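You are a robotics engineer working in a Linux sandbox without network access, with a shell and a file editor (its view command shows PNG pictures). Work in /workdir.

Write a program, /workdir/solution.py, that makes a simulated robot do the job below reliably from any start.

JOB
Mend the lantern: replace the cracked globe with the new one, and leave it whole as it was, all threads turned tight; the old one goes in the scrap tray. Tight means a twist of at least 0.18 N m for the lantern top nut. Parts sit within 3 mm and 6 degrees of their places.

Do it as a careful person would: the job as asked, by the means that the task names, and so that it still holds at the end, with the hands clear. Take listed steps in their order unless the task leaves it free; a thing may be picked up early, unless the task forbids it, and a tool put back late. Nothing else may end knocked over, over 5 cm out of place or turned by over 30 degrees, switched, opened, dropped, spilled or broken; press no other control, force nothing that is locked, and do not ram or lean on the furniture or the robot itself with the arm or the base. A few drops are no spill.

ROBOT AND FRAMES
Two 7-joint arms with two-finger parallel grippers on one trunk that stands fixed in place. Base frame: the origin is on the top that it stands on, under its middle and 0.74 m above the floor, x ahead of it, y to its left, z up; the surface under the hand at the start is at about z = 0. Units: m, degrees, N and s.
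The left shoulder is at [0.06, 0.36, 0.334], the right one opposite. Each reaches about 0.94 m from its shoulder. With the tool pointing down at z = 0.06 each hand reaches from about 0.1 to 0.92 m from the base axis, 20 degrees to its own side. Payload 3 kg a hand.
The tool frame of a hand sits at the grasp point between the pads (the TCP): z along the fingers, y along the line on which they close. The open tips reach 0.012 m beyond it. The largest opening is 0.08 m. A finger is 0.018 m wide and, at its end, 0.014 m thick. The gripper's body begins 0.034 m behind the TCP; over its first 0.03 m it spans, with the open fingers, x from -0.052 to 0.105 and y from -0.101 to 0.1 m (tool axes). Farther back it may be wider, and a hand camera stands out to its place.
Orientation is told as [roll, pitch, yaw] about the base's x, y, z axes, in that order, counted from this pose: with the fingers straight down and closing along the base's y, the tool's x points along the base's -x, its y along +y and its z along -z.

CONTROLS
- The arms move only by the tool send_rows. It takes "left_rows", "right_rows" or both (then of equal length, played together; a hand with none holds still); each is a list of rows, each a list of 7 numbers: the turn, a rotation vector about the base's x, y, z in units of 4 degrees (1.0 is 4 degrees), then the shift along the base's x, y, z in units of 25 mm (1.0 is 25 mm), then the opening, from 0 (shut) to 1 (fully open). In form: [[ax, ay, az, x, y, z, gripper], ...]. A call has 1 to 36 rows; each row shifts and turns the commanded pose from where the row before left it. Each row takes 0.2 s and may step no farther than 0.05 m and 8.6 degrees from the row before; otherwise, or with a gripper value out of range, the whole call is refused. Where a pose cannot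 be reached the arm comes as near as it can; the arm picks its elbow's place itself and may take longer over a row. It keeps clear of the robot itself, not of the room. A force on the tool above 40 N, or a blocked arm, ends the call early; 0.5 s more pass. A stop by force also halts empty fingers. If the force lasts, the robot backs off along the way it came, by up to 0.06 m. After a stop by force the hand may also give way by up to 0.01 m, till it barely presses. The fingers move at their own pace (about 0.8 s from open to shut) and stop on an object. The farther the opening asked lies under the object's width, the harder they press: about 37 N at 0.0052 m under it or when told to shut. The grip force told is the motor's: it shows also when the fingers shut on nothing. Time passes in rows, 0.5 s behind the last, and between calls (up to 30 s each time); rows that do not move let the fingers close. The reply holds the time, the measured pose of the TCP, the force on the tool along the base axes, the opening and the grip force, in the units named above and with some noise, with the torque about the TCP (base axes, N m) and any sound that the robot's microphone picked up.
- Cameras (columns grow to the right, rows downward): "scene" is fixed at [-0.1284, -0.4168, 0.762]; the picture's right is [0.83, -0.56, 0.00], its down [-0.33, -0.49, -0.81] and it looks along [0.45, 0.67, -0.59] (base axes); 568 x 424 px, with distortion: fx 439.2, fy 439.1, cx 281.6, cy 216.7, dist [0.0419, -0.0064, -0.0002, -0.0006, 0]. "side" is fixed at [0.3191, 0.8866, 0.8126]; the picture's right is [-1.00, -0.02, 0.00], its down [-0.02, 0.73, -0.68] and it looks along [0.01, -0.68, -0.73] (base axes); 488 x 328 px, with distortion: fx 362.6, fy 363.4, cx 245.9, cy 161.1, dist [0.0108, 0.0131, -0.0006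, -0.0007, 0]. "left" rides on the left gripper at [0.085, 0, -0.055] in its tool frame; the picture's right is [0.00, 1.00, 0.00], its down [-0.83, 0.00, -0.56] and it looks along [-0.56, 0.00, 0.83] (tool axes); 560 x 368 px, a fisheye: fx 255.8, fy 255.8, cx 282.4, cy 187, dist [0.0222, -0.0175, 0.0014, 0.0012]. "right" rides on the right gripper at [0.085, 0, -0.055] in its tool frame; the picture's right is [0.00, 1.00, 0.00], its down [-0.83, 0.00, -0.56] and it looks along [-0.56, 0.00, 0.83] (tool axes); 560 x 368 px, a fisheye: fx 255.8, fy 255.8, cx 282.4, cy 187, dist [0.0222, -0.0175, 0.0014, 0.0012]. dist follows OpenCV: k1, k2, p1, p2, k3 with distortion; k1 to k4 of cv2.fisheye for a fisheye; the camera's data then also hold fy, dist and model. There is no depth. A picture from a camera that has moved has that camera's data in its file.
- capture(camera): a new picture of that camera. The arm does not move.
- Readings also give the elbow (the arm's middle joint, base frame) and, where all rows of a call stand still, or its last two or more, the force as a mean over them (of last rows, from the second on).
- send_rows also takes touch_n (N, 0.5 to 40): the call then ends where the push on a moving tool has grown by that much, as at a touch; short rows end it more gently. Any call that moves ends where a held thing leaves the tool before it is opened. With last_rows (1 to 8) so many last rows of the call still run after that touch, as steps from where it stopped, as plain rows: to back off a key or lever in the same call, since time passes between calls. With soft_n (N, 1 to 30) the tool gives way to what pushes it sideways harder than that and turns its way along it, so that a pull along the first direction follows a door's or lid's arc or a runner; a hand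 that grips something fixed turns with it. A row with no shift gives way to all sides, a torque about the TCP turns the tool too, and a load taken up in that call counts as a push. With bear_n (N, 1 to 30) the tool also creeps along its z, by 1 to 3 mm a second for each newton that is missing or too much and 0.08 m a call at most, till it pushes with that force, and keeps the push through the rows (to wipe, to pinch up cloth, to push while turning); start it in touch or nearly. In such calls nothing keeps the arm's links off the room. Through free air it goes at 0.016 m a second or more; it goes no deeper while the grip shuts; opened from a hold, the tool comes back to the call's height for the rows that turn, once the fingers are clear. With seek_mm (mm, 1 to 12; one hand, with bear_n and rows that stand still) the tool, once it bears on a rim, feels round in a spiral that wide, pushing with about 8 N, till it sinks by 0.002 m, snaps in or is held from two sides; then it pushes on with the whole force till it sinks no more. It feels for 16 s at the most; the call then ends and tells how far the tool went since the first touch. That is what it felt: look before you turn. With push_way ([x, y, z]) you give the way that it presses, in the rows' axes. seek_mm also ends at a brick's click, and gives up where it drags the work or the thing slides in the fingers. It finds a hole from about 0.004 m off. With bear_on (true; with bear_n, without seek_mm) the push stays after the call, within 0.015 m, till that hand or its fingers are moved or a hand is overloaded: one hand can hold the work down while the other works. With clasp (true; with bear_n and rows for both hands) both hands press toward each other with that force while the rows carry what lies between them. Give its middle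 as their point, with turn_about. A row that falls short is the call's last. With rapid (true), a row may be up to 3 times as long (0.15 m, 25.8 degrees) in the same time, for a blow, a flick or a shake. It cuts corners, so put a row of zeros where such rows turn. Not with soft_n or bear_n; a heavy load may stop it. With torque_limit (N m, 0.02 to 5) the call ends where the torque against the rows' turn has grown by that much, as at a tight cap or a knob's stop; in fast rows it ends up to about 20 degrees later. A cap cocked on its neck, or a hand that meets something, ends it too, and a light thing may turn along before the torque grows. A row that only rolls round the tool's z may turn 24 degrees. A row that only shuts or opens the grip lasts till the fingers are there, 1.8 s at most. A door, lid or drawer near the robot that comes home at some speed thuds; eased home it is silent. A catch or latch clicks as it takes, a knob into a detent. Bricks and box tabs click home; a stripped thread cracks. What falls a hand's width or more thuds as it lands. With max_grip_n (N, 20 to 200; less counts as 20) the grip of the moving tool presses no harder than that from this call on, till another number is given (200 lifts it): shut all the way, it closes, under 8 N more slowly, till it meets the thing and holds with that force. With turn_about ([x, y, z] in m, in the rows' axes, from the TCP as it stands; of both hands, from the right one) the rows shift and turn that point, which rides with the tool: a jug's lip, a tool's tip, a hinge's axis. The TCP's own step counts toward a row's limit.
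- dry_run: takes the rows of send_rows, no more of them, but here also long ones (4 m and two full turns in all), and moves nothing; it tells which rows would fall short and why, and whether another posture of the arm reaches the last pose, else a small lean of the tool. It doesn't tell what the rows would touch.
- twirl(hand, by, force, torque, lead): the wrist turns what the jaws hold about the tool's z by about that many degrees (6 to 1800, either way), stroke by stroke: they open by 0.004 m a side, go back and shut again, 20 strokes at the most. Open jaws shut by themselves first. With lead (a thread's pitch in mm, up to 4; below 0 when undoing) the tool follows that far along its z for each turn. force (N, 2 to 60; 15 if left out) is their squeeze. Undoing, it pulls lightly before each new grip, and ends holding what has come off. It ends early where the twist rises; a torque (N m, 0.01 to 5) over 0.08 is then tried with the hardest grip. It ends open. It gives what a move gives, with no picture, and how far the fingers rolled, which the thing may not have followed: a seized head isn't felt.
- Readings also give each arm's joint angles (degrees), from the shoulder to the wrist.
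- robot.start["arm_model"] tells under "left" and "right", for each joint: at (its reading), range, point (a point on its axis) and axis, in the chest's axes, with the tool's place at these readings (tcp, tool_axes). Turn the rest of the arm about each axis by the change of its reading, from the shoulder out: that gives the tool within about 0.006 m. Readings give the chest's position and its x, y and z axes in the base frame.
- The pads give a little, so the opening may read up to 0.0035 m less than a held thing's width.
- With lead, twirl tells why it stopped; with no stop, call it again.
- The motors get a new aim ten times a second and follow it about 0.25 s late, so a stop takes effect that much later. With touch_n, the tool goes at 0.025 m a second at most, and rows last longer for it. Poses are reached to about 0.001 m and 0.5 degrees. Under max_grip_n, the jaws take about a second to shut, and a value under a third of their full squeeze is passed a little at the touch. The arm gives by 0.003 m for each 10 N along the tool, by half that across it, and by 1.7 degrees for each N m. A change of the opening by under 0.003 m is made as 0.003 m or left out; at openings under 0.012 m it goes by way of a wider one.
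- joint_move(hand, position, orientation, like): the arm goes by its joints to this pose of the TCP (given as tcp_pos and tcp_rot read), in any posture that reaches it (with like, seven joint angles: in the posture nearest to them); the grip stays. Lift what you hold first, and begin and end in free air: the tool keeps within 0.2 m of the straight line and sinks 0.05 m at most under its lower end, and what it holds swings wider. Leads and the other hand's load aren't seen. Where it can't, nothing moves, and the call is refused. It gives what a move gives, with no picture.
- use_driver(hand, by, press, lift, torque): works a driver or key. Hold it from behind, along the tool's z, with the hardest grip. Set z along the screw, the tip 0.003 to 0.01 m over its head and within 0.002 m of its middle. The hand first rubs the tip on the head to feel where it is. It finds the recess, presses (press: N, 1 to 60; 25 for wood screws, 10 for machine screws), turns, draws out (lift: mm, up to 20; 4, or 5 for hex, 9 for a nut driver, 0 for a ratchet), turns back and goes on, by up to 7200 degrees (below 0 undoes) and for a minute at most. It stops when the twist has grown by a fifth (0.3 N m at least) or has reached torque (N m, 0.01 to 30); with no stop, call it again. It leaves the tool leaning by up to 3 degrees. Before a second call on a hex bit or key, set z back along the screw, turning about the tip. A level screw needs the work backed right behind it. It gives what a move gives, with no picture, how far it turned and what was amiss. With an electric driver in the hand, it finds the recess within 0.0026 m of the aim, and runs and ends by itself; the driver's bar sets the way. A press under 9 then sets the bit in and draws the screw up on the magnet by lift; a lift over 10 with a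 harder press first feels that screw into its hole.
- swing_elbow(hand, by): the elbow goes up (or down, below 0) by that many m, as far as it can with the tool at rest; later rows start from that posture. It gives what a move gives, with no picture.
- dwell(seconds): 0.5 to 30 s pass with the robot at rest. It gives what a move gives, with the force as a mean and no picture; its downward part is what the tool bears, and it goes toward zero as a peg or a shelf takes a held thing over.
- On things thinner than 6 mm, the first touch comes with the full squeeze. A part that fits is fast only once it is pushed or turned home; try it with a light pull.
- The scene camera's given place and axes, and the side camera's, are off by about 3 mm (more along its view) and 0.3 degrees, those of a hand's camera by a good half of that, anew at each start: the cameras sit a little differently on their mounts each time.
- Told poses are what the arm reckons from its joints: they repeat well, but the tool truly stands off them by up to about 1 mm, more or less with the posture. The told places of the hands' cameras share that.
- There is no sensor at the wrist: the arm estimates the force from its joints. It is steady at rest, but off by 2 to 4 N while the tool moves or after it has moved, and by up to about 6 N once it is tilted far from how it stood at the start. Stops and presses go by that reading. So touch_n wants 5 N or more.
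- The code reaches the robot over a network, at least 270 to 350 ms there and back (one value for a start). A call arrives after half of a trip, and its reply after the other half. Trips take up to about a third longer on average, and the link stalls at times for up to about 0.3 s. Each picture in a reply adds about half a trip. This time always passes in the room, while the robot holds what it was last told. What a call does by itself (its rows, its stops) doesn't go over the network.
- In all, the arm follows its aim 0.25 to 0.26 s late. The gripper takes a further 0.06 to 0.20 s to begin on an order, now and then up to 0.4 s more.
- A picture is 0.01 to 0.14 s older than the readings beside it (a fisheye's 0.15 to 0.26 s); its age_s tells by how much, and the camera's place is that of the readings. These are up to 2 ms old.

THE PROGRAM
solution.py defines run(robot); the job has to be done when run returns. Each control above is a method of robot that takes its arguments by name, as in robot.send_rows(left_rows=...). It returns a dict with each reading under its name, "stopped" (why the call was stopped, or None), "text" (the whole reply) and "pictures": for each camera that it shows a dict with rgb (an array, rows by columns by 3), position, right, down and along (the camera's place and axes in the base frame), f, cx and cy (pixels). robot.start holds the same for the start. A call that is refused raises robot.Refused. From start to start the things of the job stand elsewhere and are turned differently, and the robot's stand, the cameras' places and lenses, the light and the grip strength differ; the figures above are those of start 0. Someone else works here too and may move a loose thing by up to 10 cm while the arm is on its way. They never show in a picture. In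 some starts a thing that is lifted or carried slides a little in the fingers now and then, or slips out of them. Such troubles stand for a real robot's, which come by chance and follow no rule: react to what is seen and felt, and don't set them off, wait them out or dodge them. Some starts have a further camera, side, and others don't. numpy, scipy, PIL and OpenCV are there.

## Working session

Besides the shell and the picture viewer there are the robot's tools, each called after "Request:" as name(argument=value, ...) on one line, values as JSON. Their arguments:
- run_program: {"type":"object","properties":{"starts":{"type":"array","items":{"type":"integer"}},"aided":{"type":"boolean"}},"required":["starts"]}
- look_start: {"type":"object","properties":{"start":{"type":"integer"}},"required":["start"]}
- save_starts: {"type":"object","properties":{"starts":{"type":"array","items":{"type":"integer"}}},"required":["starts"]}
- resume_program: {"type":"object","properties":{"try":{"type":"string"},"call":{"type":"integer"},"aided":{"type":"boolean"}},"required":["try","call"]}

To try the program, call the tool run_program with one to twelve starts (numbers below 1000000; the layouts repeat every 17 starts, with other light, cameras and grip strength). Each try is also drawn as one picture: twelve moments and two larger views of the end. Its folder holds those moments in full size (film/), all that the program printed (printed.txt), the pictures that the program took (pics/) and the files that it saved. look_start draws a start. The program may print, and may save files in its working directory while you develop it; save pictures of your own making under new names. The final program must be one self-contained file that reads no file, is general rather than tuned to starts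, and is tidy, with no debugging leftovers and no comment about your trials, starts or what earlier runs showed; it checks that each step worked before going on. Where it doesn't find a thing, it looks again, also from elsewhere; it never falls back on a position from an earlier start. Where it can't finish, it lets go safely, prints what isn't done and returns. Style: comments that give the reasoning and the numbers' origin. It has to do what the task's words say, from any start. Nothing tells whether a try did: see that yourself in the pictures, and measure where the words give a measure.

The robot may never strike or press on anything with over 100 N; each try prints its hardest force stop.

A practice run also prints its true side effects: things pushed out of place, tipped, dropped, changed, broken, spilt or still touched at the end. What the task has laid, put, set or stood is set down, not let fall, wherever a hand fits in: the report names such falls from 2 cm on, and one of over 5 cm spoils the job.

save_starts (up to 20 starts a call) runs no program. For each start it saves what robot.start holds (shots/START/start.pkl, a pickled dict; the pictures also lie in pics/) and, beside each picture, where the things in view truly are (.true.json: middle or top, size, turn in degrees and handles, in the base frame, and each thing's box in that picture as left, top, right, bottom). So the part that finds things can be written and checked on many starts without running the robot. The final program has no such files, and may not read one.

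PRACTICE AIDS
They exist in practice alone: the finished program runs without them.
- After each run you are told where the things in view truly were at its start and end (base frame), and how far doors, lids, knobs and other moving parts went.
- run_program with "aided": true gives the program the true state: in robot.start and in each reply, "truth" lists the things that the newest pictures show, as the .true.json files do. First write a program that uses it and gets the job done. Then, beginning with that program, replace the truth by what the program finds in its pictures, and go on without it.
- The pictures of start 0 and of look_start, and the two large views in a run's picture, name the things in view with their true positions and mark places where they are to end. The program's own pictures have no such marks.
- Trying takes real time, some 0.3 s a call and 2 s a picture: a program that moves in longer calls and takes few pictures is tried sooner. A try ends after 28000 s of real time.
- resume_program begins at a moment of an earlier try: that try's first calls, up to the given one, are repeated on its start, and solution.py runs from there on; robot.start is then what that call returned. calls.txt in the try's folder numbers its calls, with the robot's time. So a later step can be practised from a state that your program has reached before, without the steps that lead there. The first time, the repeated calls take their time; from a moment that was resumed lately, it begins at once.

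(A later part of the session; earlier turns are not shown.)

```bash
cd /workdir && cat src/b_vision.py src/c_search.py
```

```text
class Mount:
    """How far a camera sits off its told place: a shift and a turn in its own axes."""

    def __init__(self):
        self.error = np.zeros(6)
        self.known = False


class View:
    """A picture with its camera; for a hand camera also the hand's (place, axes, opening)."""

    def __init__(self, picture, mount=None, hand=None):
        self.rgb = np.asarray(picture["rgb"], np.float32)
        self.told_place = np.array(picture["position"], float)
        told = np.column_stack([picture[k] for k in ("right", "down", "along")])
        self.told_axes = Rotation.from_matrix(told).as_matrix()
        self.focal = np.array([picture["f"], picture.get("fy", picture["f"])], float)
        self.centre = np.array([picture["cx"], picture["cy"]], float)
        self.dist = np.r_[np.array(picture.get("dist", ()), float), np.zeros(5)]
        self.fisheye = picture.get("model") == "fisheye"
        self.mount, self.hand = mount or Mount(), hand
        self.colours = None

    def pose(self, nudge=0.0):
        error = self.mount.error + nudge
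        return self.told_place + self.told_axes @ error[:3], self.told_axes @ turn(error[3:])

    def project(self, points, nudge=0.0):
        """Pixels of points in the base frame; far off the picture for those behind the camera."""
        place, axes = self.pose(nudge)
        x, y, z = np.moveaxis((points - place) @ axes, -1, 0)
        k = self.dist
        if self.fisheye:
            r = np.maximum(np.hypot(x, y), 1e-9)
            angle = np.minimum(np.arctan2(r, z), 1.5)
            a = angle * angle
            scale = angle * (1 + a * (k[0] + a * (k[1] + a * (k[2] + a * k[3])))) / r
            u, v = x * scale, y * scale
        else:
            z = np.maximum(z, 0.5 * np.hypot(x, y) + 1e-6)
            x, y = x / z, y / z
            a = x * x + y * y
            scale = 1 + a * (k[0] + a * (k[1] + a * k[4]))
            u = x * scale + 2 * k[2] * x * y + k[3] * (a + 2 * x * x)
            v = y * scale + k[2] * (a + 2 * y * y) + 2 * k[3] * x * y
        return np.stack([u, v], -1) * self.focal + self.centre

    def shows(self, pixels, border=3):
        """Which pixels lie in the picture (a fisheye's is black beyond 62 degrees)."""
        rows, columns = self.rgb.shape[:2]
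        u, v = pixels[..., 0], pixels[..., 1]
        inside = (u > border) & (u < columns - 1 - border) & (v > border) & (v < rows - 1 - border)
        if self.fisheye:
            inside &= np.linalg.norm(pixels - self.centre, axis=-1) < 0.5 * columns - 8 - border
        return inside

    def behind_hand(self, points):
        """Which points the hand itself hides or holds between its pads."""
        if self.hand is None:
            return np.zeros(points.shape[:-1], bool)
        tcp, axes, opening = self.hand
        eye = (self.pose()[0] - tcp) @ axes
        way = (points - tcp) @ axes - eye
        way = np.where(np.abs(way) < 1e-9, 1e-9, way)
        half = opening / 2
        boxes = [((-24 * MM, -0.11, -0.1), (24 * MM, 0.11, -32 * MM))]
        for side in (-1, 1):   # pad and shank of each finger, 1.5 mm too large all round
            boxes.append(((-10.5 * MM, side * (half - 1.5 * MM), -7 * MM),
                          (10.5 * MM, side * (half + 17 * MM), 13.5 * MM)))
            boxes.append(((-12 * MM, side * (half + 6 * MM), -34 * MM),
                          (12 * MM, side * (half + 30 * MM), -2 * MM)))
        hidden = np.zeros(points.shape[:-1], bool)
        for corners in boxes:
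            a, b = ((np.array(corner) - eye) / way for corner in corners)
            enter, leave = np.minimum(a, b).max(-1), np.maximum(a, b).min(-1)
            hidden |= (enter < leave) & (enter < 1) & (leave > 0)
        return hidden

    def visible(self, points, bodies=()):
        """Which points are in the picture and hidden neither by the hand nor by these bodies."""
        seen = self.shows(self.project(points)) & ~self.behind_hand(points)
        way = self.pose()[0] - points
        steps = (0.7 + 150 * np.linspace(0, 1, 60) ** 2) * MM
        sight = points[:, None] + steps[:, None] * way[:, None]
        for body in bodies:
            if not body.shape.clear:
                r, z = body.cylindrical(sight)
                seen &= ~((r < body.shape.radius_at(z) - 0.15 * MM) & (r > body.shape.bore)).any(1)
        return seen


def sample(image, pixels, how=cv2.INTER_LINEAR):
    """The image's values at an array of pixels."""
    flat = pixels.reshape(-1, 2).astype(np.float32)
    count = len(flat)
    flat = np.concatenate([flat, np.zeros((1000 - count % 1000, 2), np.float32)]).reshape(-1, 1000, 2)
    values = cv2.remap(image, flat, None, how, borderMode=cv2.BORDER_REPLICATE)
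    return values.reshape((-1,) + image.shape[2:])[:count].reshape(pixels.shape[:-1] + image.shape[2:])


def outline_points(view, body, bodies=(), spacing=3.0):
    """Points on the body's visible edges, about `spacing` pixels apart: their places, the
    edges' directions, and for pale lines their width in pixels (0 for plain edges)."""
    shape, axes = body.shape, axes_along(body.axis)
    eye = (view.pose()[0] - body.foot) @ axes
    per_metre = view.focal[0] / np.linalg.norm(eye - [0, 0, shape.height / 2])
    points, ways, widths = [], [], []
    circles = [(r, z, 0.0) for r, z in shape.rims] + [(r, z, 2.4 * MM * per_metre) for r, z in shape.lines]
    for r, z, width in circles:
        a = np.linspace(0, 2 * np.pi, int(np.clip(2 * np.pi * r * per_metre / spacing, 12, 120)), False)
        points.append(np.column_stack([r * np.cos(a), r * np.sin(a), np.full_like(a, z)]))
        ways.append(np.column_stack([-np.sin(a), np.cos(a), 0 * a]))
        widths.append(np.full_like(a, width))
    aside = np.hypot(eye[0], eye[1])
    for r, low, high in shape.walls:
        if aside > 1.5 * r:
            length = (high - low) * per_metre * aside / np.linalg.norm(eye - [0, 0, high])
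            z = np.linspace(low, high, int(np.clip(length / spacing, 2, 40)))
            for a in np.arctan2(eye[1], eye[0]) + np.arccos(r / aside) * np.array([-1, 1]):
                points.append(np.column_stack([0 * z + r * np.cos(a), 0 * z + r * np.sin(a), z]))
                ways.append(np.tile(UP, (len(z), 1)))
                widths.append(0 * z)
    points = body.foot + np.concatenate(points) @ axes.T
    seen = view.visible(points, [body, *bodies])
    return points[seen], (np.concatenate(ways) @ axes.T)[seen], np.concatenate(widths)[seen]


def find_edges(view, points, ways, widths, reach):
    """Search across each expected edge, `reach` pixels to either side.

    Gives the pixels found, the directions searched in, and the contrast there (grey levels).
    """
    pixels = view.project(points)
    along = view.project(points + 0.1 * MM * ways) - pixels
    along /= np.maximum(np.linalg.norm(along, axis=1, keepdims=True), 1e-9)
    across = along[:, ::-1] * [-1, 1]
    step = 0.5
    offsets = np.arange(-reach - 6, reach + 6.1, step)
    line = pixels[:, None] + offsets[:, None] * across[:, None]
    profile = sum(sample(view.rgb, line + s * along[:, None], cv2.INTER_CUBIC) for s in (-1, 0, 1)) / 3
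    # Both filters are scaled so that a sharp step or line gives about its own contrast.
    response = 4 * np.linalg.norm(ndimage.gaussian_filter1d(profile, 0.7 / step, 1, order=1), axis=2)
    for width in np.unique(widths[widths > 0]):
        sigma = max(0.9, 0.45 * width) / step
        ridge = -ndimage.gaussian_filter1d(profile[widths == width] @ [0.5, 0.4, 0.1], sigma, 1, order=2)
        response[widths == width] = 3 * sigma ** 2 * np.maximum(ridge, 0)
    peaks = np.zeros_like(response)
    inner = response[:, 1:-1]
    peaks[:, 1:-1] = inner * ((inner >= response[:, :-2]) & (inner > response[:, 2:]))
    # A near edge is preferred to a stronger one farther off.
    worth = np.sqrt(peaks) * np.exp(-(offsets / reach) ** 2) * (np.abs(offsets) <= reach)
    best = np.clip(worth.argmax(1), 1, len(offsets) - 2)
    index = np.arange(len(points))
    before, top, after = (response[index, best + i] for i in (-1, 0, 1))
    between = np.clip(0.5 * (before - after) / np.minimum(before - 2 * top + after, -1e-6), -0.5, 0.5)
    found = pixels + (offsets[best] + step * between)[:, None] * across
    return found, across, top * (worth[index, best] > 0)


class Fit:
    """What a fit gave: the bodies, the share of their visible edges found in place, how many
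    edge points there were, and the pose's standard deviations."""

    def __init__(self, bodies, share, count, spread):
        self.bodies, self.body = bodies, bodies[0]
        self.share, self.count, self.spread = share, count, spread


def fit(views, bodies, slack, frame=np.eye(3), others=(), reaches=(8, 4, 2.5, 2), mount=None):
    """Move the bodies, as one, until their edges lie on those in the views.

    slack: how far they may shift along (m) and turn about (radians) the frame's axes, as
    standard deviations. With a mount given, the camera's error is solved for as well.
    """
    # The task gives the mount's error as about 1.6 mm (more along the view) and 0.17 degrees.
    camera_slack = [2 * MM, 2 * MM, 3 * MM, 0.004, 0.004, 0.004] if mount else [0] * 6
    slack = np.r_[slack, camera_slack].astype(float)
    free = np.flatnonzero(slack > 0)
    pivot = bodies[0].middle
    total = np.r_[np.zeros(6), mount.error if mount else np.zeros(6)]

    def moved(points, change):
        return pivot + frame @ change[:3] + (points - pivot) @ turn(frame @ change[3:6]).T

    for reach in reaches:
        edges = []
        for view in views:
            parts = [outline_points(view, body, [*bodies, *others]) for body in bodies]
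            points, ways, widths = (np.concatenate(x) for x in zip(*parts))
            if len(points):
                edges.append((view, points, *find_edges(view, points, ways, widths, reach)))
        if not edges:
            return Fit(bodies, 0.0, 0, slack)

        def misses(change):
            return np.concatenate([((view.project(moved(points, change), change[6:]) - found) * across).sum(1)
                                   for view, points, found, across, _ in edges])

        contrast = np.concatenate([edge[4] for edge in edges])
        trust = np.clip((contrast - 3) / 9, 0, 1)   # grain alone gives some 3 grey levels
        change = np.zeros(12)
        miss = misses(change)
        slopes = np.column_stack([(misses(1e-5 * np.eye(12)[i]) - miss) / 1e-5 for i in free])
        for scale in reach * np.array([0.8, 0.5, 0.35, 0.25, 0.25]):
            # Neighbouring points err alike, so each counts as good to 0.7 px only.
            weight = trust / (1 + ((miss + slopes @ change[free]) / scale) ** 2) ** 2 / 0.7 ** 2
            normal = slopes.T @ (weight[:, None] * slopes) + np.diag(slack[free] ** -2.0)
            change[free] = -np.linalg.solve(normal, slopes.T @ (weight * miss) + total[free] / slack[free] ** 2)
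        miss = miss + slopes @ change[free]
        bodies = [Body(b.shape, moved(b.foot, change), turn(frame @ change[3:6]) @ b.axis) for b in bodies]
        pivot = bodies[0].middle
        total += change
        if mount:
            mount.error = total[6:].copy()
    spread = np.zeros(12)
    spread[free] = np.sqrt(np.diag(np.linalg.inv(normal)))
    return Fit(bodies, np.mean((np.abs(miss) < 0.8) & (contrast > 6)), len(miss), spread)
def ramp(value, start, end):
    """0 at start, 1 at end, linear between."""
    return np.clip((value - start) / (end - start), 0, 1).astype(np.float32)


def colours(view):
    """Maps (0 to 1) of what each pixel looks like.

    Colours are taken as log(red/green) and log(blue/green) against the blue table in the same
    picture, which cancels shade, exposure and colour cast. The table scatters by about 0.03;
    teal lies near (-0.4, -0.15), yellow near (0.35, -1), grey near (0.2, -0.15), the sooty
    globe near (0.4, -0.35) and glass seen through both walls near (0.07, -0.1).
    """
    if view.colours is None:
        logs = np.log(cv2.GaussianBlur(view.rgb, (0, 0), 1.0) + 4)
        red, blue, bright = logs[..., 0] - logs[..., 1], logs[..., 2] - logs[..., 1], logs[..., 1]
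        top = np.stack(np.meshgrid(np.arange(0.1, 0.8, 0.01), np.arange(-0.5, 0.5, 0.01), [0.0]), -1)
        pixels = view.project(top.reshape(-1, 3))
        u, v = pixels[view.shows(pixels)].astype(int).T
        usual = np.column_stack([red[v, u], blue[v, u], bright[v, u]])
        usual = usual[(usual[:, 1] - usual[:, 0] > 0.15) & (usual[:, 0] > -0.45) & (usual[:, 1] > 0.02)]
        table = np.median(usual, 0) if len(usual) > 30 else (-0.2, 0.15, 4.8)
        red, blue, bright = red - table[0], blue - table[1], bright - table[2]
        # A pale line: bright against both sides, in whichever direction it runs.
        grey = np.log(view.rgb @ np.float32([0.5, 0.4, 0.1]) + 4)
        xx, yy, xy = (ndimage.gaussian_filter(grey, 1.2, order=o) for o in ((0, 2), (2, 0), (1, 1)))
        ridge = np.hypot((xx - yy) / 2, xy) - (xx + yy) / 2
        bluish = ramp(red, 0.14, 0.10) * ramp(red, -0.16, -0.12) * ramp(bright, -0.9, -0.6)
        view.colours = {
            "table": bluish * ramp(np.abs(blue - 0.025), 0.10, 0.07) * ramp(red, 0.09, 0.06),
            "teal": ramp(red, -0.08, -0.16) * ramp(blue, -0.02, -0.07),
            "yellow": ramp(blue, -0.4, -0.55) * ramp(red, 0.05, 0.15) * ramp(red + 0.5 * blue, 0.25, 0.1),
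            "grey": ramp(red, 0.08, 0.13) * ramp(red, 0.38, 0.3) * ramp(blue, -0.36, -0.28),
            "soot": ramp(red, 0.1, 0.2) * ramp(blue, -0.08, -0.15) * ramp(bright, 0.1, -0.15),
            "glass": bluish * ramp(blue, -0.03, -0.06) * ramp(bright, -0.1, 0.05),
            "line": ramp(ridge, 0.004, 0.016) * cv2.erode(bluish, np.ones((3, 3))),
        }
    return view.colours


class Plan:
    """A square grid on the table, for looking at pictures as if from straight above."""

    def __init__(self, centre=(0.4, 0.0), half=0.65, cell=2.5 * MM):
        steps = np.arange(-half, half + cell / 2, cell)
        self.cell = cell
        self.xy = np.stack(np.meshgrid(centre[0] + steps, centre[1] + steps, indexing="ij"), -1)

    def points(self, height):
        return np.concatenate([self.xy, np.full_like(self.xy[..., :1], height)], -1)

    def lay_out(self, view, cue, height):
        """The cue as it lies on the level plane at this height, and where that plane shows."""
        pixels = view.project(self.points(height))
        shown = view.shows(pixels)
        return sample(colours(view)[cue], pixels) * shown, shown.astype(np.float32)

    def ring_mean(self, image, inner, outer):
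        """For each cell, the image's mean between two radii round it."""
        steps = np.arange(-int(outer / self.cell) - 1, int(outer / self.cell) + 2) * self.cell
        radius = np.hypot(*np.meshgrid(steps, steps))
        kernel = ramp(radius, outer + self.cell / 2, outer - self.cell / 2)
        if inner > 0:
            kernel *= ramp(radius, inner - self.cell / 2, inner + self.cell / 2)
        return cv2.filter2D(image, -1, kernel / kernel.sum(), borderType=cv2.BORDER_CONSTANT)

    def score(self, views, pattern):
        """How well each cell matches a pattern of (cue, height, inner, outer radius, weight).

        The better half of the views that show a cell count, so a thing may be hidden in some.
        """
        scores = []
        for view in views:
            total, laid = 0.0, {}
            for cue, height, inner, outer, weight in pattern:
                if (cue, height) not in laid:
                    laid[cue, height] = self.lay_out(view, cue, height)
                total = total + weight * self.ring_mean(laid[cue, height][0], inner, outer)
            shown = np.min([shown for _, shown in laid.values()], 0)
            scores.append(np.where(shown > 0, total, -9.0))
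        scores = -np.sort(-np.array(scores), 0)
        counted = np.maximum(((scores > -9).sum(0) + 1) // 2, 1)
        return np.take_along_axis(np.cumsum(scores, 0), counted[None] - 1, 0)[0] / counted

    def peaks(self, score, least, most=4):
        """The best places as (score, point on the table), at least 25 mm apart."""
        score, found = score.copy(), []
        while len(found) < most and score.max() > least:
            cell = np.unravel_index(score.argmax(), score.shape)
            found.append((score[cell], np.r_[self.xy[cell], 0.0]))
            score[np.linalg.norm(self.xy - self.xy[cell], axis=-1) < 25 * MM] = -9
        return found


def find_tray(views):
    """The scrap tray (yellow, 150 x 130 mm, its rim 30 mm high) as (middle, heading of its
    long side), or None. At the rim's height every view shows it whole, with some outer wall
    added on the near side; what most views agree on is the rim's rectangle."""
    plan = Plan()
    laid = [plan.lay_out(view, "yellow", 0.03) for view in views]
    agreed = sum(image for image, _ in laid) > 0.55 * np.maximum(sum(shown for _, shown in laid), 1)
    labels, count = ndimage.label(ndimage.binary_fill_holes(ndimage.binary_opening(agreed, iterations=2)))
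    best, least = None, 0.05
    for label in range(1, count + 1):
        (x, y), sides, angle = cv2.minAreaRect(plan.xy[labels == label].astype(np.float32))
        misfit = abs(max(sides) - 0.15) + abs(min(sides) - 0.13)
        if misfit < least:
            best, least = (np.array([x, y, 0.0]), angle + 90 * (sides[1] > sides[0])), misfit
    return best


class Room:
    """Where the space over the table is free, by carving: whatever a camera sees the bare
    table through is empty, and the rest, up to TALLEST, counts as solid."""

    CELL = 0.0125
    TALLEST = 0.28   # the leaflet, the tallest thing on the table, is 0.265 m high

    def __init__(self):
        self.corner = np.array([-0.2, -0.75, 2 * MM])
        shape = (96, 121, 32)
        self.points = self.corner + self.CELL * np.stack(np.indices(shape), -1)
        self.solid = self.points[..., 2] < self.TALLEST
        self.gaps = None

    def carve(self, view):
        table = cv2.erode(colours(view)["table"], np.ones((3, 3)))
        points = self.points[self.solid]
        pixels = view.project(points)
        empty = view.shows(pixels) & (sample(table, pixels) > 0.8)
        empty[empty] = ~view.behind_hand(points[empty])
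        self.solid[self.solid] = ~empty
        self.gaps = None

    def forget(self, middle, radius):
        """Clear the column over a thing that is kept track of by itself."""
        self.solid[np.linalg.norm(self.points[..., :2] - middle[:2], axis=-1) < radius] = False
        self.gaps = None

    def gap(self, points):
        """The distance from these points to anything solid."""
        if self.gaps is None:
            # Things stand on the table and overhang their foot by 45 degrees and 50 mm at
            # most (a plant's leaves); what floats beyond is only space that no picture covered.
            standing = self.solid & ndimage.binary_dilation(self.solid[..., 0], iterations=4)[..., None]
            for layer in range(1, standing.shape[2]):
                standing[..., layer] &= ndimage.binary_dilation(standing[..., layer - 1], np.ones((3, 3)))
            self.gaps = (ndimage.distance_transform_edt(~standing) - 0.5) * self.CELL
        cells = np.moveaxis((points - self.corner) / self.CELL, -1, 0)
        above = np.maximum(points[..., 2] - self.points[0, 0, -1, 2], 0)
        return ndimage.map_coordinates(self.gaps, cells, order=1, mode="nearest") + above
```

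```bash
cd /workdir && cat src/d_arm.py src/e_bench.py
```

```text
class Unfinished(Exception):
    """A step did not work."""


class NoWay(Unfinished):
    """The arm cannot get there without coming too near something."""


def hand_spheres(opening):
    """The hand and flange as spheres (x, y, z, radius in the tool's frame): the task's
    figures, filled in from pictures of one hand taken with the other."""
    half = opening / 2 / MM
    spheres = [(-40, 0, -50, 20), (-40, 0, -75, 20), (90, 0, -60, 26), (55, 0, -75, 15),   # cameras
               (0, 0, -120, 48), (0, 0, -160, 50), (0, 65, -150, 38), (0, 0, -210, 55), (0, 0, -255, 55)]
    spheres += [(0, y, -55, 23) for y in range(-80, 81, 20)] + [(0, y, -80, 31) for y in range(-72, 73, 36)]
    for side in (-1, 1):
        spheres += [(0, side * (half + 7), 3, 9), (0, side * (half + 17), -18, 12)]
    return np.array(spheres, float) * MM


class Arm:
    """One arm: its readings, its kinematics and its moves. A pose is (place, axes)."""

    def __init__(self, robot, readings, side):
        self.robot, self.readings, self.side = robot, readings, side
        self.mount = Mount()
        self.asked = 0.08   # the opening last asked for
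        self.aim = self.pose   # the commanded pose, which each row moves on from
        model = readings["arm_model"][side]
        chest, axes = np.array(readings["chest position"]), np.array(readings["chest axes"]).T
        self.rest, self.limits = np.radians(model["at"]), np.radians(model["range"])
        self.pivots = chest + np.array(model["point"]) @ axes.T
        self.hinges = np.array([unit(axes @ axis) for axis in np.array(model["axis"])])
        self.rest_tcp = chest + axes @ model["tcp"]
        self.rest_axes = Rotation.from_matrix(axes @ np.array(model["tool_axes"]).T).as_matrix()
        self.shoulder = self.pivots[1]
        # The two arms' joints count in mirrored senses. "Twist" is the hand's heading against
        # the arm's own; the last joint allows some 165 degrees to either side of mid_twist.
        self.sense = np.sign(self.hinges[0, 2])
        self.mid_twist = -self.sense * np.degrees(self.limits[6].mean())

    def reading(self, name):
        return np.array(self.readings[f"{self.side}_{name}"], float)

    @property
    def tcp(self):
        return self.reading("tcp_pos")

    @property
    def axes(self):
        return Rotation.from_euler("xyz", self.reading("tcp_rot"), degrees=True).as_matrix() @ FINGERS_DOWN

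    @property
    def pose(self):
        return self.tcp, self.axes

    @property
    def opening(self):
        return float(self.reading("grip_width"))

    @property
    def joints(self):
        return np.radians(self.reading("joint angles"))

    def bearing(self, place):
        return heading_of(place - self.shoulder)

    def twist(self, place, axes):
        """A pose's twist; of its two values near the last joint's ends, the hand's own if it is there."""
        twist = heading_of(axes[:, 1]) - 90 - self.bearing(place)
        here = degrees_between(axes[:, 1], self.axes[:, 1]) < 3
        near = self.mid_twist + here * 0.5 * (-self.sense * np.degrees(self.joints[6]) - self.mid_twist)
        return (twist - near + 180) % 360 - 180 + near

    def forward(self, joints):
        """The TCP, its axes, and each joint's point and axis at these joint angles."""
        axes, shift = np.eye(3), np.zeros(3)
        pivots, hinges = np.empty((7, 3)), np.empty((7, 3))
        for i in range(7):
            pivots[i], hinges[i] = axes @ self.pivots[i] + shift, axes @ self.hinges[i]
            axes = axes @ turn(self.hinges[i] * (joints[i] - self.rest[i]))
            shift = pivots[i] - axes @ self.pivots[i]
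        return axes @ self.rest_tcp + shift, axes @ self.rest_axes, pivots, hinges

    def inverse(self, place, axes, joints=None):
        """Joint angles for a pose, by damped steps from the given ones or from elbow up, and
        the least room left to a joint's end in degrees (-1 if the pose is not reached)."""
        if joints is None:
            joints = np.radians([self.sense * self.bearing(place), 15, 0, 110, 0, 55,
                                 -self.sense * self.twist(place, axes)])
        for _ in range(25):
            tcp, reached, pivots, hinges = self.forward(joints)
            miss = np.r_[place - tcp, 0.3 * turn_between(reached, axes)]
            if np.linalg.norm(miss) < MM:
                return joints, np.degrees(np.abs(self.limits - joints[:, None]).min())
            jacobian = np.vstack([np.cross(hinges, tcp - pivots).T, 0.3 * hinges.T])
            step = jacobian.T @ np.linalg.solve(jacobian @ jacobian.T + 2e-4 * np.eye(6), miss)
            joints = np.clip(joints + step * min(1, 0.4 / np.abs(step).max()), *self.limits.T)
        return joints, -1.0

    def link_spheres(self, joints, upper_arm=False):
        """The wrist and forearm (and the upper arm) as spheres, by the links' width in pictures."""
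        _, _, pivots, _ = self.forward(joints)
        shoulder, elbow, wrist = pivots[1], pivots[3], pivots[5]
        middles = list(np.linspace(wrist, elbow, 5)) + (list(np.linspace(shoulder, elbow, 4)) if upper_arm else [])
        return np.column_stack([middles, np.full(len(middles), 0.08)])

    def call(self, control, **arguments):
        reply = getattr(self.robot, control)(**arguments)
        self.readings.update({k: v for k, v in reply.items() if k.startswith(("left_", "right_"))})
        self.aim = self.pose
        return reply

    def look(self):
        picture = self.robot.capture(camera=self.side)["pictures"][self.side]
        return View(picture, self.mount, (self.tcp, self.axes, self.opening))

    def way(self, poses, step=0.035, swing=8.0):
        """Poses in steps of at most `step` m and `swing` degrees along straight lines through
        the given ones. The hand turns about the vertical the way its last joint allows."""
        way = [poses[0]]
        for (a, from_axes), (b, to_axes) in zip(poses, poses[1:]):
            veer = (self.bearing(b) - self.bearing(a) + 180) % 360 - 180
            spin = np.radians(self.twist(b, to_axes) - self.twist(a, from_axes) + veer) * UP
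            if degrees_between(from_axes[:, 0], to_axes[:, 0]) + degrees_between(from_axes[:, 1], to_axes[:, 1]) < 20:
                spin = 0 * UP
            tip = turn_between(from_axes, turn(-spin) @ to_axes)
            count = int(np.ceil(max(np.linalg.norm(b - a) / step, 1e-3,
                                    np.degrees(np.linalg.norm(spin) + np.linalg.norm(tip)) / swing)))
            way += [(a + share * (b - a), turn(share * spin) @ turn(share * tip) @ from_axes)
                    for share in np.arange(1, count + 1) / count]
        return way

    def rows(self, way):
        return [[float(x) for x in (*np.degrees(turn_between(r, s)) / 4, *(b - a) / 0.025, self.asked / 0.08)]
                for (a, r), (b, s) in zip(way, way[1:])]

    def still(self, count):
        return [[0.0] * 6 + [self.asked / 0.08]] * count

    def send(self, rows, **options):
        """Play rows, 36 to a call; gives why they were stopped, or None."""
        for first in range(0, len(rows), 36):
            part, (place, axes) = rows[first:first + 36], self.aim
            reply = self.call("send_rows", **{f"{self.side}_rows": part}, **options)
            if reply["stopped"] or "out of reach" in reply["text"]:
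                return reply["stopped"] or "out of reach"
            for row in np.array(part):
                place, axes = place + 0.025 * row[3:6], turn(np.radians(4 * row[:3])) @ axes
            # The hand lands some 0.3 mm to any side of the commanded pose, anew with each
            # move, so a reading corrects the reckoning only in part.
            if np.linalg.norm(self.tcp - place) < 3 * MM and "bear_n" not in options:
                self.aim = place + 0.2 * (self.tcp - place), turn(0.2 * turn_between(axes, self.axes)) @ axes
        return None

    def can_follow(self, way):
        """Whether the robot, which also keeps clear of itself, would get all along this way."""
        every = int(np.ceil(len(way) / 35))
        rows = self.rows(way[:-1:every] + way[-1:])
        return "fall short" not in self.robot.dry_run(**{f"{self.side}_rows": rows})["text"]

    def move(self, place=None, axes=None, step=0.035, swing=8.0, **options):
        goal = (self.aim[0] if place is None else place, self.aim[1] if axes is None else axes)
        return self.send(self.rows(self.way([self.aim, goal], step, swing)), **options)

    def grip(self, opening, force=None):
        self.asked = float(np.clip(opening, 0, 0.08))
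        self.send(self.still(1), **({"max_grip_n": force} if force else {}))

    def raise_elbow(self):
        """Moves draw the elbow sideways, little by little; the plans count on it being up."""
        _, _, pivots, _ = self.forward(self.joints)
        sideways = unit(np.cross(pivots[5] - self.shoulder, UP))
        if abs((pivots[3] - self.shoulder) @ sideways) > 0.05:
            self.call("swing_elbow", hand=self.side, by=0.2)
class Bench:
    """What stands where, and how the working arm gets about without touching it."""

    def __init__(self, robot):
        readings = dict(robot.start)
        self.robot = robot
        self.arm, self.other = Arm(robot, readings, "right"), Arm(robot, readings, "left")
        self.room = Room()
        self.things = {}      # name: Body, of everything that is not in the hand
        self.stack = []       # the names of the parts on the lantern, bottom to top
        self.held = None      # the name of the part in the hand
        self.in_hand = None   # its Body in the tool's frame

    def look(self):
        view = self.arm.look()
        self.room.carve(view)
        return view

    def bodies(self, *but):
        return [body for name, body in self.things.items() if name not in but]

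    def clearance(self, poses, joints, opening, ignore=()):
        """The least gap that the hand, its load and the forearm keep to anything else."""
        hand = hand_spheres(opening)
        if self.held:
            hull = self.in_hand.hull()
            hand = np.vstack([hand, np.column_stack([hull, np.zeros(len(hull))])])
        spheres = np.vstack([np.column_stack([place + hand[:, :3] @ axes.T, hand[:, 3]]) for place, axes in poses]
                            + [self.arm.link_spheres(q) for q in joints])
        middles, radii = spheres[:, :3], spheres[:, 3]
        others = self.other.link_spheres(self.other.joints, upper_arm=True)
        gaps = [self.room.gap(middles),
                (np.linalg.norm(middles[:, None] - others[:, :3], axis=-1) - others[:, 3] - 0.02).min(1),
                np.where(radii > 12.5 * MM, middles[:, 2], 1.0)]   # only the fingers may go down to the table
        gaps += [body.gap(middles) for body in self.bodies(*ignore)]
        return (np.min(gaps, 0) - radii).min()

    def rate(self, poses, opening, ignore=()):
        """How good these poses are, from 0 to 2, by the room left in the joints (full marks at
        25 degrees) and round the hand (at 40 mm); below 0 if they will not do."""
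        joints, margin = [None], 25.0
        for pose in poses:
            angles, room = self.arm.inverse(*pose, joints[-1])
            joints.append(angles)
            margin = min(margin, room)
            if margin < 4:
                return -1.0
        gap = self.clearance(poses, joints[1:], opening, ignore)
        return margin / 25 + min(gap / 0.04, 1) if gap > 3 * MM else -1.0

    def options(self, place, slants, rise, opening, ignore=(), twists=None):
        """The tool's axes with which the TCP can come straight down to a place from `rise`
        above it, as (worth, axes), the best first. Less turning counts as a little better."""
        arm, found = self.arm, []
        for twist in arm.mid_twist + np.arange(-150, 151, 15) if twists is None else twists:
            for slant in slants:
                axes = tool_axes(arm.bearing(place) + twist, slant)
                worth = self.rate([(place + share * rise * UP, axes) for share in (0, 0.4, 1)], opening, ignore)
                if worth > 0:
                    found.append((worth - abs(twist - arm.twist(*arm.aim)) / 900, axes))
        return sorted(found, key=lambda option: -option[0])

    def route(self, place, axes):
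        """A way to a pose: straight up, across at the lowest height that keeps 20 mm from
        everything (by a midway point if need be), and straight down. None if there is none."""
        arm = self.arm
        start, start_axes = arm.aim
        midway = arm.shoulder + 0.45 * unit((start + place - 2 * arm.shoulder) * [1, 1, 0])
        for detour in (False, True):
            for height in np.arange(max(start[2], place[2]), 0.5, 0.025):
                ends = [(np.r_[start[:2], height], start_axes), (np.r_[place[:2], height], axes)]
                if detour:
                    ends.insert(1, (np.r_[midway[:2], height], tool_axes(arm.bearing(midway) + arm.mid_twist)))
                across = arm.way(ends)
                joints = [arm.inverse(*pose)[0] for pose in across[::3]]
                if self.clearance(across, joints, arm.opening) > 0.02:
                    return arm.way([arm.aim, ends[0]]), across, arm.way([ends[-1], (place, axes)])
        return None

    def check(self, stopped):
        """After a move that should have met nothing."""
        if stopped:
            raise Unfinished(f"the hand was stopped: {stopped}")

    def move(self, place=None, axes=None, **options):
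        self.check(self.arm.move(place, axes, **options))

    def go(self, place, axes, onward=None):
        """Go to a pose through free air, and make sure that the arm can go on from there to the
        place `onward`. Gives False, with the hand somewhere in free air, if it cannot."""
        arm, route = self.arm, self.route(place, axes)
        if route is None:
            return False
        up, across, down = route
        pieces = [up] + [across[first:first + 15] for first in range(0, len(across) - 1, 14)] + [down]
        for way in pieces:
            way = [arm.aim] + way[1:]
            beyond = arm.way([way[-1], (onward, axes)])[1:] if way[-1] is down[-1] and onward is not None else []
            if way[-1] is not up[-1]:
                arm.raise_elbow()
            if not arm.can_follow(way + beyond):
                return False
            if np.abs(np.array(arm.rows(way))[:, :6]).max() > 0.004:
                self.check(arm.send(arm.rows(way)))
        return True

    def hover(self, place, slants, rise, opening, ignore=(), twists=None):
        """Bring the TCP to `rise` above a place, turned so that it can come down there."""
        for _, axes in self.options(place, slants, rise, opening, ignore, twists)[:6]:
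            if self.go(place + rise * UP, axes, onward=place):
                return axes
        raise NoWay(f"no clear way to {np.round(place, 2)}")

    def free_spots(self, radius, near):
        """Bare places on the table for a thing of this radius, the handiest first."""
        spots = Plan(near, 0.5, 0.02).points(0.0).reshape(-1, 3)
        low, high = (np.min([self.room.gap(spots + height * UP)] + [b.gap(spots + height * UP) for b in self.bodies()], 0)
                     for height in (8 * MM, 0.12))
        reach = np.linalg.norm((spots - self.arm.shoulder)[:, :2], axis=1)
        # The open fingers want some 60 mm beside the thing, the palm and camera 160 mm round it.
        cramped = np.maximum(0.06 + radius - low, 0) + np.maximum(0.16 - high, 0) + np.maximum(abs(reach - 0.52) - 0.1, 0)
        cost = np.where(low > radius + 0.025, np.linalg.norm(spots - near, axis=1) + 4 * cramped, np.inf)
        for _ in range(20):
            if np.isfinite(cost.min()):
                spot = spots[cost.argmin()]
                cost[np.linalg.norm(spots - spot, axis=1) < 0.05] = np.inf
                yield spot

    def change_arms(self):
        """Put the working arm aside, upright over its own corner of the table, and take the other."""
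        arm = self.arm
        side = np.sign(arm.shoulder[1])
        aside = np.array([0.36, 0.76 * side, 0.46])
        if not self.go(aside, tool_axes(arm.bearing(aside))):
            raise NoWay(f"the {arm.side} arm cannot make way")
        arm.raise_elbow()
        self.arm, self.other = self.other, self.arm
```

```bash
cd /workdir && cat src/f_job.py; cat dev/proxy.py dev/trace.py dev/e9.py dev/use.py dev/short.py
```

```text
RESTING = [0.01, 0.01, 0, 0, 0, 0]   # a fit's slack for a thing on its support: it can only shift
LANTERN_LOOK = [("teal", 0.168, 0.022, 0.04, 0.5), ("yellow", 0.2, 0, 0.011, 0.3),
                ("teal", 0.04, 0.045, 0.055, 0.2), ("teal", 0.168, 0.05, 0.06, -0.1)]
STANDING_GLOBE_LOOK = [("line", 0.07, 0.0255, 0.028, 1.0), ("line", 0.07, 0, 0.021, -0.7),
                       ("line", 0.07, 0.033, 0.04, -0.5)]
LYING_GLOBE_LOOK = [("glass", 0.028, 0, 0.026, 1.0), ("glass", 0.028, 0.05, 0.06, -1.0)]


class Job(Bench):
    def survey(self):
        for picture in self.robot.start["pictures"].values():
            if picture.get("model") != "fisheye":
                self.room.carve(View(picture))
        views = []
        self.arm, self.other = self.other, self.arm
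        self.move(np.array([0.42, 0.45, 0.42]), tool_axes(15, 25))
        views.append(self.look())
        self.change_arms()
        for place, heading, slant in [((0.5, -0.1, 0.38), 30, 30), ((0.27, -0.02, 0.38), 45, 30),
                                      ((0.3, 0.2, 0.38), 50, 30), ((0.5, 0.14, 0.38), 45, 20)]:
            self.arm.raise_elbow()
            self.arm.move(np.array(place), tool_axes(heading, slant))
            views.append(self.look())
        plan = Plan()
        lantern = plan.peaks(plan.score(views, LANTERN_LOOK), 0.65, 1)
        tray = find_tray(views)
        globe = plan.peaks(plan.score(views, STANDING_GLOBE_LOOK), 0.4, 1)
        if not (lantern and tray and globe):
            raise Unfinished("not found")
        self.stack = ["old globe", "ring", "hood", "nut"]
        self.set_lantern(lantern[0][1])
        self.things["tray"] = Body(TRAY, tray[0])
        self.things["new globe"] = Body(NEW_GLOBE, globe[0][1])
        for body in self.bodies():
            self.room.forget(body.foot, body.shape.radius + 0.025)

    @property
    def lantern(self):
        return self.things["base"].foot

    def set_lantern(self, place):
        place = place * [1, 1, 0]
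        self.things["base"] = Body(BASE, place)
        for name in self.stack:
            self.things[name] = Body(PARTS[name].shape, place + PARTS[name].seat * UP)

    def calibrate(self):
        arm, views = self.arm, []
        for height, twist, slant in [(0.29, 45, 0), (0.245, -70, 0), (0.25, 0, 35), (0.24, 20, 0), (0.24, 110, 0),
                                     (0.24, 190, 0), (0.25, 140, 30)]:
            pose = self.lantern + height * UP, tool_axes(arm.bearing(self.lantern) + twist, slant)
            if self.rate([pose], 0.08) > 0 and self.go(*pose):
                views.append(self.look())
        top = [self.things["hood"], self.things["nut"]]
        found = fit(views, top, [0.01, 0.01, 0.001, 0, 0, 0], reaches=(12, 8, 4, 2.5, 2, 2), mount=arm.mount)
        if found.share < 0.5 or len(views) < 4:
            raise Unfinished("calibration")
        self.set_lantern(found.body.foot)

    def sight_lantern(self, view):
        bodies = [self.things[name] for name in ["base"] + self.stack[1:]]
        others = self.bodies("base", *self.stack[1:]) + ([self.in_hand.carried_to(*self.arm.pose)] if self.held else [])
        found = fit([view], bodies, RESTING, others=others, reaches=(12, 6, 3, 2))
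        if found.share > 0.45:
            self.set_lantern(found.body.foot)

    def fit_in_hand(self, view, body):
        pose = self.arm.pose
        found = fit([view], [body.carried_to(*pose)], [4 * MM, 0.7 * MM, 4 * MM, 0.01, 0.05, 0.01], frame=pose[1],
                    others=self.bodies(), reaches=(12, 8, 4, 2.5, 2))
        return found.body.seen_from(*pose), found.share

    def close_on(self, name):
        arm, part = self.arm, PARTS[name]
        arm.grip(0, part.force)
        if abs(arm.opening - part.width + MM) > 3 * MM:
            raise Unfinished(f"the fingers missed the {name}")

    def take_up(self, name):
        view = self.look()
        body = self.things.pop(name)
        body = fit([view], [body], RESTING, others=self.bodies()).body
        if name in self.stack:
            self.stack.remove(name)
        self.held, self.in_hand = name, body.seen_from(*self.arm.pose)
        self.as_seen = self.fit_in_hand(view, self.in_hand)[0]

    def reach_for(self, name, twists=None, slants=None):
        arm, part = self.arm, PARTS[name]
        on_lantern = name in self.stack
        opening = min(part.width + 0.026, 0.08)
        ignore = ["base", *self.stack] if on_lantern else [name]
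        grip = self.things[name].at(part.grip)
        rise = max(0.05, ROD_TOP + 0.035 - grip[2]) if on_lantern else 0.05
        arm.asked = opening
        axes = self.hover(grip, slants or [part.slant], rise, opening, ignore, twists)
        self.slant = round(degrees_between(-axes[:, 2], UP)) * np.sign(axes[2, 0])
        view = self.look()
        if on_lantern:
            self.sight_lantern(view)
        found = fit([view], [self.things[name]], RESTING, others=self.bodies(name), reaches=(16, 8, 4, 2.5, 2))
        if found.share < 0.35:
            raise Unfinished(f"the {name} is not there")
        self.things[name] = found.body
        grip = found.body.at(part.grip)
        self.move(grip + rise * UP)
        self.move(grip, step=0.005, touch_n=8)

    def pick(self, name, slants=None):
        on_lantern = name in self.stack
        self.reach_for(name, slants=slants)
        self.close_on(name)
        self.take_up(name)
        foot = self.in_hand.carried_to(*self.arm.pose).foot
        self.move(self.arm.aim[0] + (ROD_TOP + 0.012 - foot[2] if on_lantern else 0.03) * UP, step=0.006)

    def bring(self, foot, rise, ignore=(), twists=None):
        """Hold the load upright, `rise` above the place for its foot; gives the pose for setting it there."""
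        arm, part = self.arm, PARTS[self.held]
        axes = self.hover(foot + part.grip * UP, [self.slant], rise, arm.opening, ignore, twists)
        view = self.look()
        seen, share = self.fit_in_hand(view, self.as_seen)
        self.in_hand = Body(part.shape, self.in_hand.foot + seen.foot - self.as_seen.foot,
                            self.in_hand.axis + seen.axis - self.as_seen.axis) if 0 else self.in_hand
        if "base" in ignore:
            self.sight_lantern(view)
            foot = self.lantern + part.seat * UP
        axes = turn(np.cross(axes @ self.in_hand.axis, UP)) @ axes
        place = foot - axes @ self.in_hand.foot
        self.move(place + rise * UP, axes)
        return place

    def lower(self, place):
        """Down until the load touches; gives how far above the place that was."""
        arm = self.arm
        stopped = arm.move(place - 5 * MM * UP, step=0.002, touch_n=6)
        return arm.tcp[2] - place[2]

    def let_go(self, rise=0.05):
        arm, name = self.arm, self.held
        body = self.in_hand.carried_to(*arm.pose)
        arm.grip(PARTS[name].width + 0.024)
        self.held = None
        self.things[name] = body
        self.move(arm.aim[0] + rise * UP, step=0.01)

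    def set_down(self, foot, ignore=()):
        name = self.held
        place = self.bring(foot, 0.03, ignore)
        self.lower(place)
        self.let_go()
        self.things[name] = Body(PARTS[name].shape, foot)

    def put_aside(self):
        for spot in self.free_spots(PARTS[self.held].shape.radius, self.lantern):
            try:
                return self.set_down(spot)
            except NoWay:
                continue
        raise NoWay("no room on the table")

    def roll(self, degrees, step, **options):
        count = int(np.ceil(abs(degrees) / step))
        return self.arm.send([[0, 0, degrees / count / 4, 0, 0, 0, self.arm.asked / 0.08]] * count, **options)

    def undo_nut(self):
        arm = self.arm
        self.reach_for("nut", twists=np.arange(-60, 61, 15))
        self.close_on("nut")
        axes = arm.aim[1]
        self.roll(60, 4, bear_n=20)
        arm.grip(0.04)
        self.move(arm.aim[0] + 0.02 * UP)
        axes = tool_axes(heading_of(-axes[:, 0]))
        for turns in range(0, 12, 2):
            self.move(self.lantern + (0.2005 + 0.9 * MM * min(turns, 7)) * UP, axes, step=0.005)
            reply = arm.call("twirl", hand=arm.side, by=-720, force=20, lead=-1.0)
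            if reply["stopped"] and "come off" in reply["stopped"]:
                break
        else:
            raise Unfinished("the nut does not come off")
        self.close_on("nut")
        self.things["nut"] = Body(NUT, arm.tcp - PARTS["nut"].grip * UP)
        self.take_up("nut")
        self.move(arm.aim[0] + 0.02 * UP, step=0.004)

    def seat(self):
        name = self.held
        part = PARTS[name]
        place = self.bring(self.lantern + part.seat * UP, ROD_TOP + 0.022 - part.seat, ["base", *self.stack])
        high = self.lower(place)
        return place, high

    def pick_new_globe(self):
        try:
            self.pick("new globe")
        except NoWay:
            self.pick("new globe", [0, 15, 30, -15])
            self.put_aside()
            self.pick("new globe")
# ---- development only: records calls, pictures and truth ----
import pickle as _pk, time as _time
class Proxy:
    def __init__(s,r):
        s._r=r; s.start=r.start; s.Refused=r.Refused; s.truth={}; s.n=0; s.last=dict(r.start); s.f=open('log.txt','w'); s.tag=''; s._note(r.start); s.fresh={}
    def _note(s,rep):
        s.last.update({k:v for k,v in rep.items() if k.startswith(('left_','right_')) or k=='t'})
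        s.fresh={th['name']:th for th in (rep.get('truth') or []) if 'centre' in th}
        s.truth.update(s.fresh)
    def log(s,*a): print(*a,file=s.f,flush=True)
    def __getattr__(s,name):
        def f(**k):
            s.n+=1
            try: rep=getattr(s._r,name)(**k)
            except Exception as e: s.log(s.n,name,'EXC',repr(e)); raise
            s._note(rep); l=s.last
            h=k.get('hand') or k.get('camera') or ('left' if 'left_rows' in k else 'right')
            opts={a:b for a,b in k.items() if not a.endswith('_rows') and a not in('hand','like','position','orientation')}
            extra=' | '.join(x for x in rep['text'].split('\n') if not x.startswith(('left_','right_','chest','t:')) and 'joints allow' not in x and 'stops so far' not in x)
            if name=='capture':
                _pk.dump(dict(pic=rep['pictures'][h],state={a:b for a,b in l.items() if a not in('pictures','arm_model','truth')},truth=dict(s.truth),fresh=s.fresh),open(f'v{s.n:04d}.pkl','wb'))
                s.log(s.n,'capture',h,{n.split()[-1] if 'globe' not in n else n[:3]:(*[round(x*1e3) for x in t['centre']],int(t['yaw']),t['tilt']) for n,t in s.fresh.items() if n not in('leaflet','potted parsley')})
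            elif name=='dry_run': s.log(s.n,'dry',extra[:200])
            else: s.log(s.n,f"t{l['t']}",name,h[0],len(k.get(h+'_rows',[])),opts or '',l[h+'_tcp_pos'],l[h+'_tcp_rot'],'F',l[h+'_force'],'Mz',l[h+'_moment'][2],'w',l[h+'_grip_width'],l[h+'_grip_force'],'q',[round(x) for x in l[h+'_joint angles']],extra[:260])
            return rep
        return f
np.set_printoptions(precision=2,suppress=True,linewidth=200)
_fit=fit; _R=[None]
def fit(views,bodies,slack,*a,**k):
    f=_fit(views,bodies,slack,*a,**k); nm={id(v):n for n,v in globals().items() if isinstance(v,Shape)}
    if _R[0]: _R[0].log('   fit',[nm.get(id(b.shape)) for b in bodies],'dof',int(np.count_nonzero(slack)),'share %.2f'%f.share,f.count,'at',f.body.foot*1e3,'d',(f.body.foot-bodies[0].foot)*1e3,'tilt',np.degrees(f.body.axis[:2]),'sd',f.spread[:3]*1e3)
    if _R[0]: _F.append(dict(views=[getattr(v,'n',None) for v in views],shapes=[nm.get(id(b.shape)) for b in f.bodies],poses=[(b.foot,b.axis) for b in f.bodies],slack=list(slack),share=f.share,mount=views[0].mount.error.copy(),others=[(nm.get(id(b.shape)),b.foot,b.axis) for b in k.get('others',())]))
    return f
_F=[]
_look=Arm.look
def _lk(s):
    v=_look(s); v.n=_R[0].n; return v
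Arm.look=_lk
import traceback as _tb
def traced(robot,body):
    r=Proxy(robot); _R[0]=r
    try: body(r)
    except Exception as e: r.log(_tb.format_exc()); print('EXC',repr(e)[:300])
    _pk.dump(_F,open('fits.pkl','wb'))
def run(robot):
    def body(r):
        j=Job(r); j.survey(); r.log({n:b.foot*1e3 for n,b in j.things.items()}); j.calibrate(); r.log('mount',j.arm.mount.error*1e3)
        j.undo_nut(); j.put_aside()
        for n in('hood','ring'): j.pick(n); j.put_aside()
        j.pick('old globe'); j.set_down(j.things['tray'].foot+TRAY_FLOOR*UP,['tray'])
        for n in('new globe','ring','hood'):
            (j.pick(n) if n!='new globe' else j.pick_new_globe()); r.log('SEAT',n,j.seat()); j.let_go(0.09 if 'globe' in n else 0.06); j.stack.append(n); j.set_lantern(j.lantern); v=j.look(); j.sight_lantern(v); fit([v],[j.things[n]],RESTING,others=j.bodies(n))
        j.pick('nut'); r.log('SEAT nut',j.seat()); j.look()
        _pk.dump(dict(things={n:(b.foot,b.axis) for n,b in j.things.items()},mount=j.arm.mount.error),open('state.pkl','wb'))
    traced(robot,body)
import glob,pickle,os
_src=''.join(open(f).read()+'\n\n' for f in sorted(glob.glob('/workdir/src/[a-y]_*.py')))
exec(compile(_src,'src','exec'),globals())
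np.set_printoptions(precision=2,suppress=True,linewidth=200)
def rpy2R(rpy): return Rotation.from_euler('xyz',rpy,degrees=True).as_matrix()@FINGERS_DOWN
def ldv(f,mount=None,h='right'):
    d=pickle.load(open(f,'rb')); s=d['state']
    hand=(np.array(s[h+'_tcp_pos']),rpy2R(s[h+'_tcp_rot']),s[h+'_grip_width']) if h+'_tcp_pos' in s else None
    v=View(d['pic'],mount,hand); v.truth=d['truth']; return v
def overlay(v,bodies,others=(),sc=3,pad=12,reach=2,size=None):
    px=[];fo=[]
    for b in bodies:
        p,w,k=outline_points(v,b,[*bodies,*others])
        if len(p): px.append(v.project(p)); f,a,c=find_edges(v,p,w,k,reach); fo.append((np.linalg.norm(f-px[-1],axis=1)<0.8)&(c>6))
    if not px: return cv2.resize(v.rgb[:,:,::-1].astype(np.uint8),(size or 400,size or 400))
    px=np.concatenate(px); ok=np.concatenate(fo); lo=np.maximum(px.min(0)-pad,0).astype(int); hi=(px.max(0)+pad).astype(int)
    im=v.rgb[lo[1]:hi[1],lo[0]:hi[0],::-1].astype(np.uint8)
    if size: sc=size/max(im.shape[:2])
    im=cv2.resize(im,None,fx=sc,fy=sc,interpolation=cv2.INTER_CUBIC)
    for p,o in zip(px,ok): cv2.circle(im,tuple(np.round(((p-lo+0.5)*sc-0.5)*16).astype(int)),20,(0,255,0) if o else (0,0,255),-1,cv2.LINE_AA,4)
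    return im
def tile(ims,cols,out='/workdir/dev/a.png'):
    H=max(i.shape[0] for i in ims); W=max(i.shape[1] for i in ims)
    ims=[cv2.copyMakeBorder(i,0,H-i.shape[0],0,W-i.shape[1],0) for i in ims]
    while len(ims)%cols: ims.append(ims[0]*0)
    cv2.imwrite(out,np.vstack([np.hstack(ims[i:i+cols]) for i in range(0,len(ims),cols)]))
class FakeRobot:
    def __init__(s,start): s.start=start
def replay(run,start,upto=10**9,side='right'):
    """A Job with the room carved from a run's pictures."""
    st=pickle.load(open(f'/workdir/shots/{start%17}/start.pkl','rb')); j=Job(FakeRobot(st))
    for p in st['pictures'].values():
        if p.get('model')!='fisheye': j.room.carve(View(p))
    for f in sorted(glob.glob(f'/workdir/runs/{run}/v*.pkl')):
        if int(f[-8:-4])>upto: break
        d=pickle.load(open(f,'rb')); s=d['state']; h=min(('left','right'),key=lambda h:np.linalg.norm(np.array(s[h+'_tcp_pos'])-d['pic']['position']))
        j.room.carve(ldv(f,None,h)); j.arm.readings.update(s)
    j.arm.aim=j.arm.pose
    for n,k,sh in(('base','gas lantern base',BASE),('new globe','new globe',NEW_GLOBE),('tray','scrap tray',TRAY)):
        t=d['truth'][k]; j.things[n]=Body(sh,np.array(t['centre'])*[1,1,0]); j.room.forget(j.things[n].foot,sh.radius+0.025)
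    return j
def show_room(j):
    j.room.gap(np.zeros((1,3))); H=((j.room.gaps<0)*j.room.points[...,2]).max(2)
    return cv2.resize(cv2.applyColorMap((H/0.28*255).astype(np.uint8)[::-1,::-1],cv2.COLORMAP_JET),None,fx=5,fy=5,interpolation=0)
import sys,re
L=open(f'/workdir/runs/{sys.argv[1]}/log.txt').read().split('\n'); pat=sys.argv[2] if len(sys.argv)>2 else '.'
lo=int(sys.argv[3]) if len(sys.argv)>3 else 0; hi=int(sys.argv[4]) if len(sys.argv)>4 else 10**9; n=0
import os
keep=os.environ.get('T','base|nut')
for l in L:
    if l[:1].isdigit(): n=int(l.split()[0])
    if not lo<=n<=hi or not re.search(pat,l): continue
    if ' capture ' in l: l=l.split()[0]+'   '+' '.join(re.findall(r"'(?:%s)': \(.*?\)"%keep,l)).replace("'",'')
    l=re.sub(r"; the commanded pose.*| \(right hand\)|send_rows r|'| sd \[.*|tilt \[0\. 0\.\]",'',l)
    if not os.environ.get('Q'): l=re.sub(r" q \[.*?\]",'',l)
    print(re.sub(r'\s+',' ',l)[:200])
```

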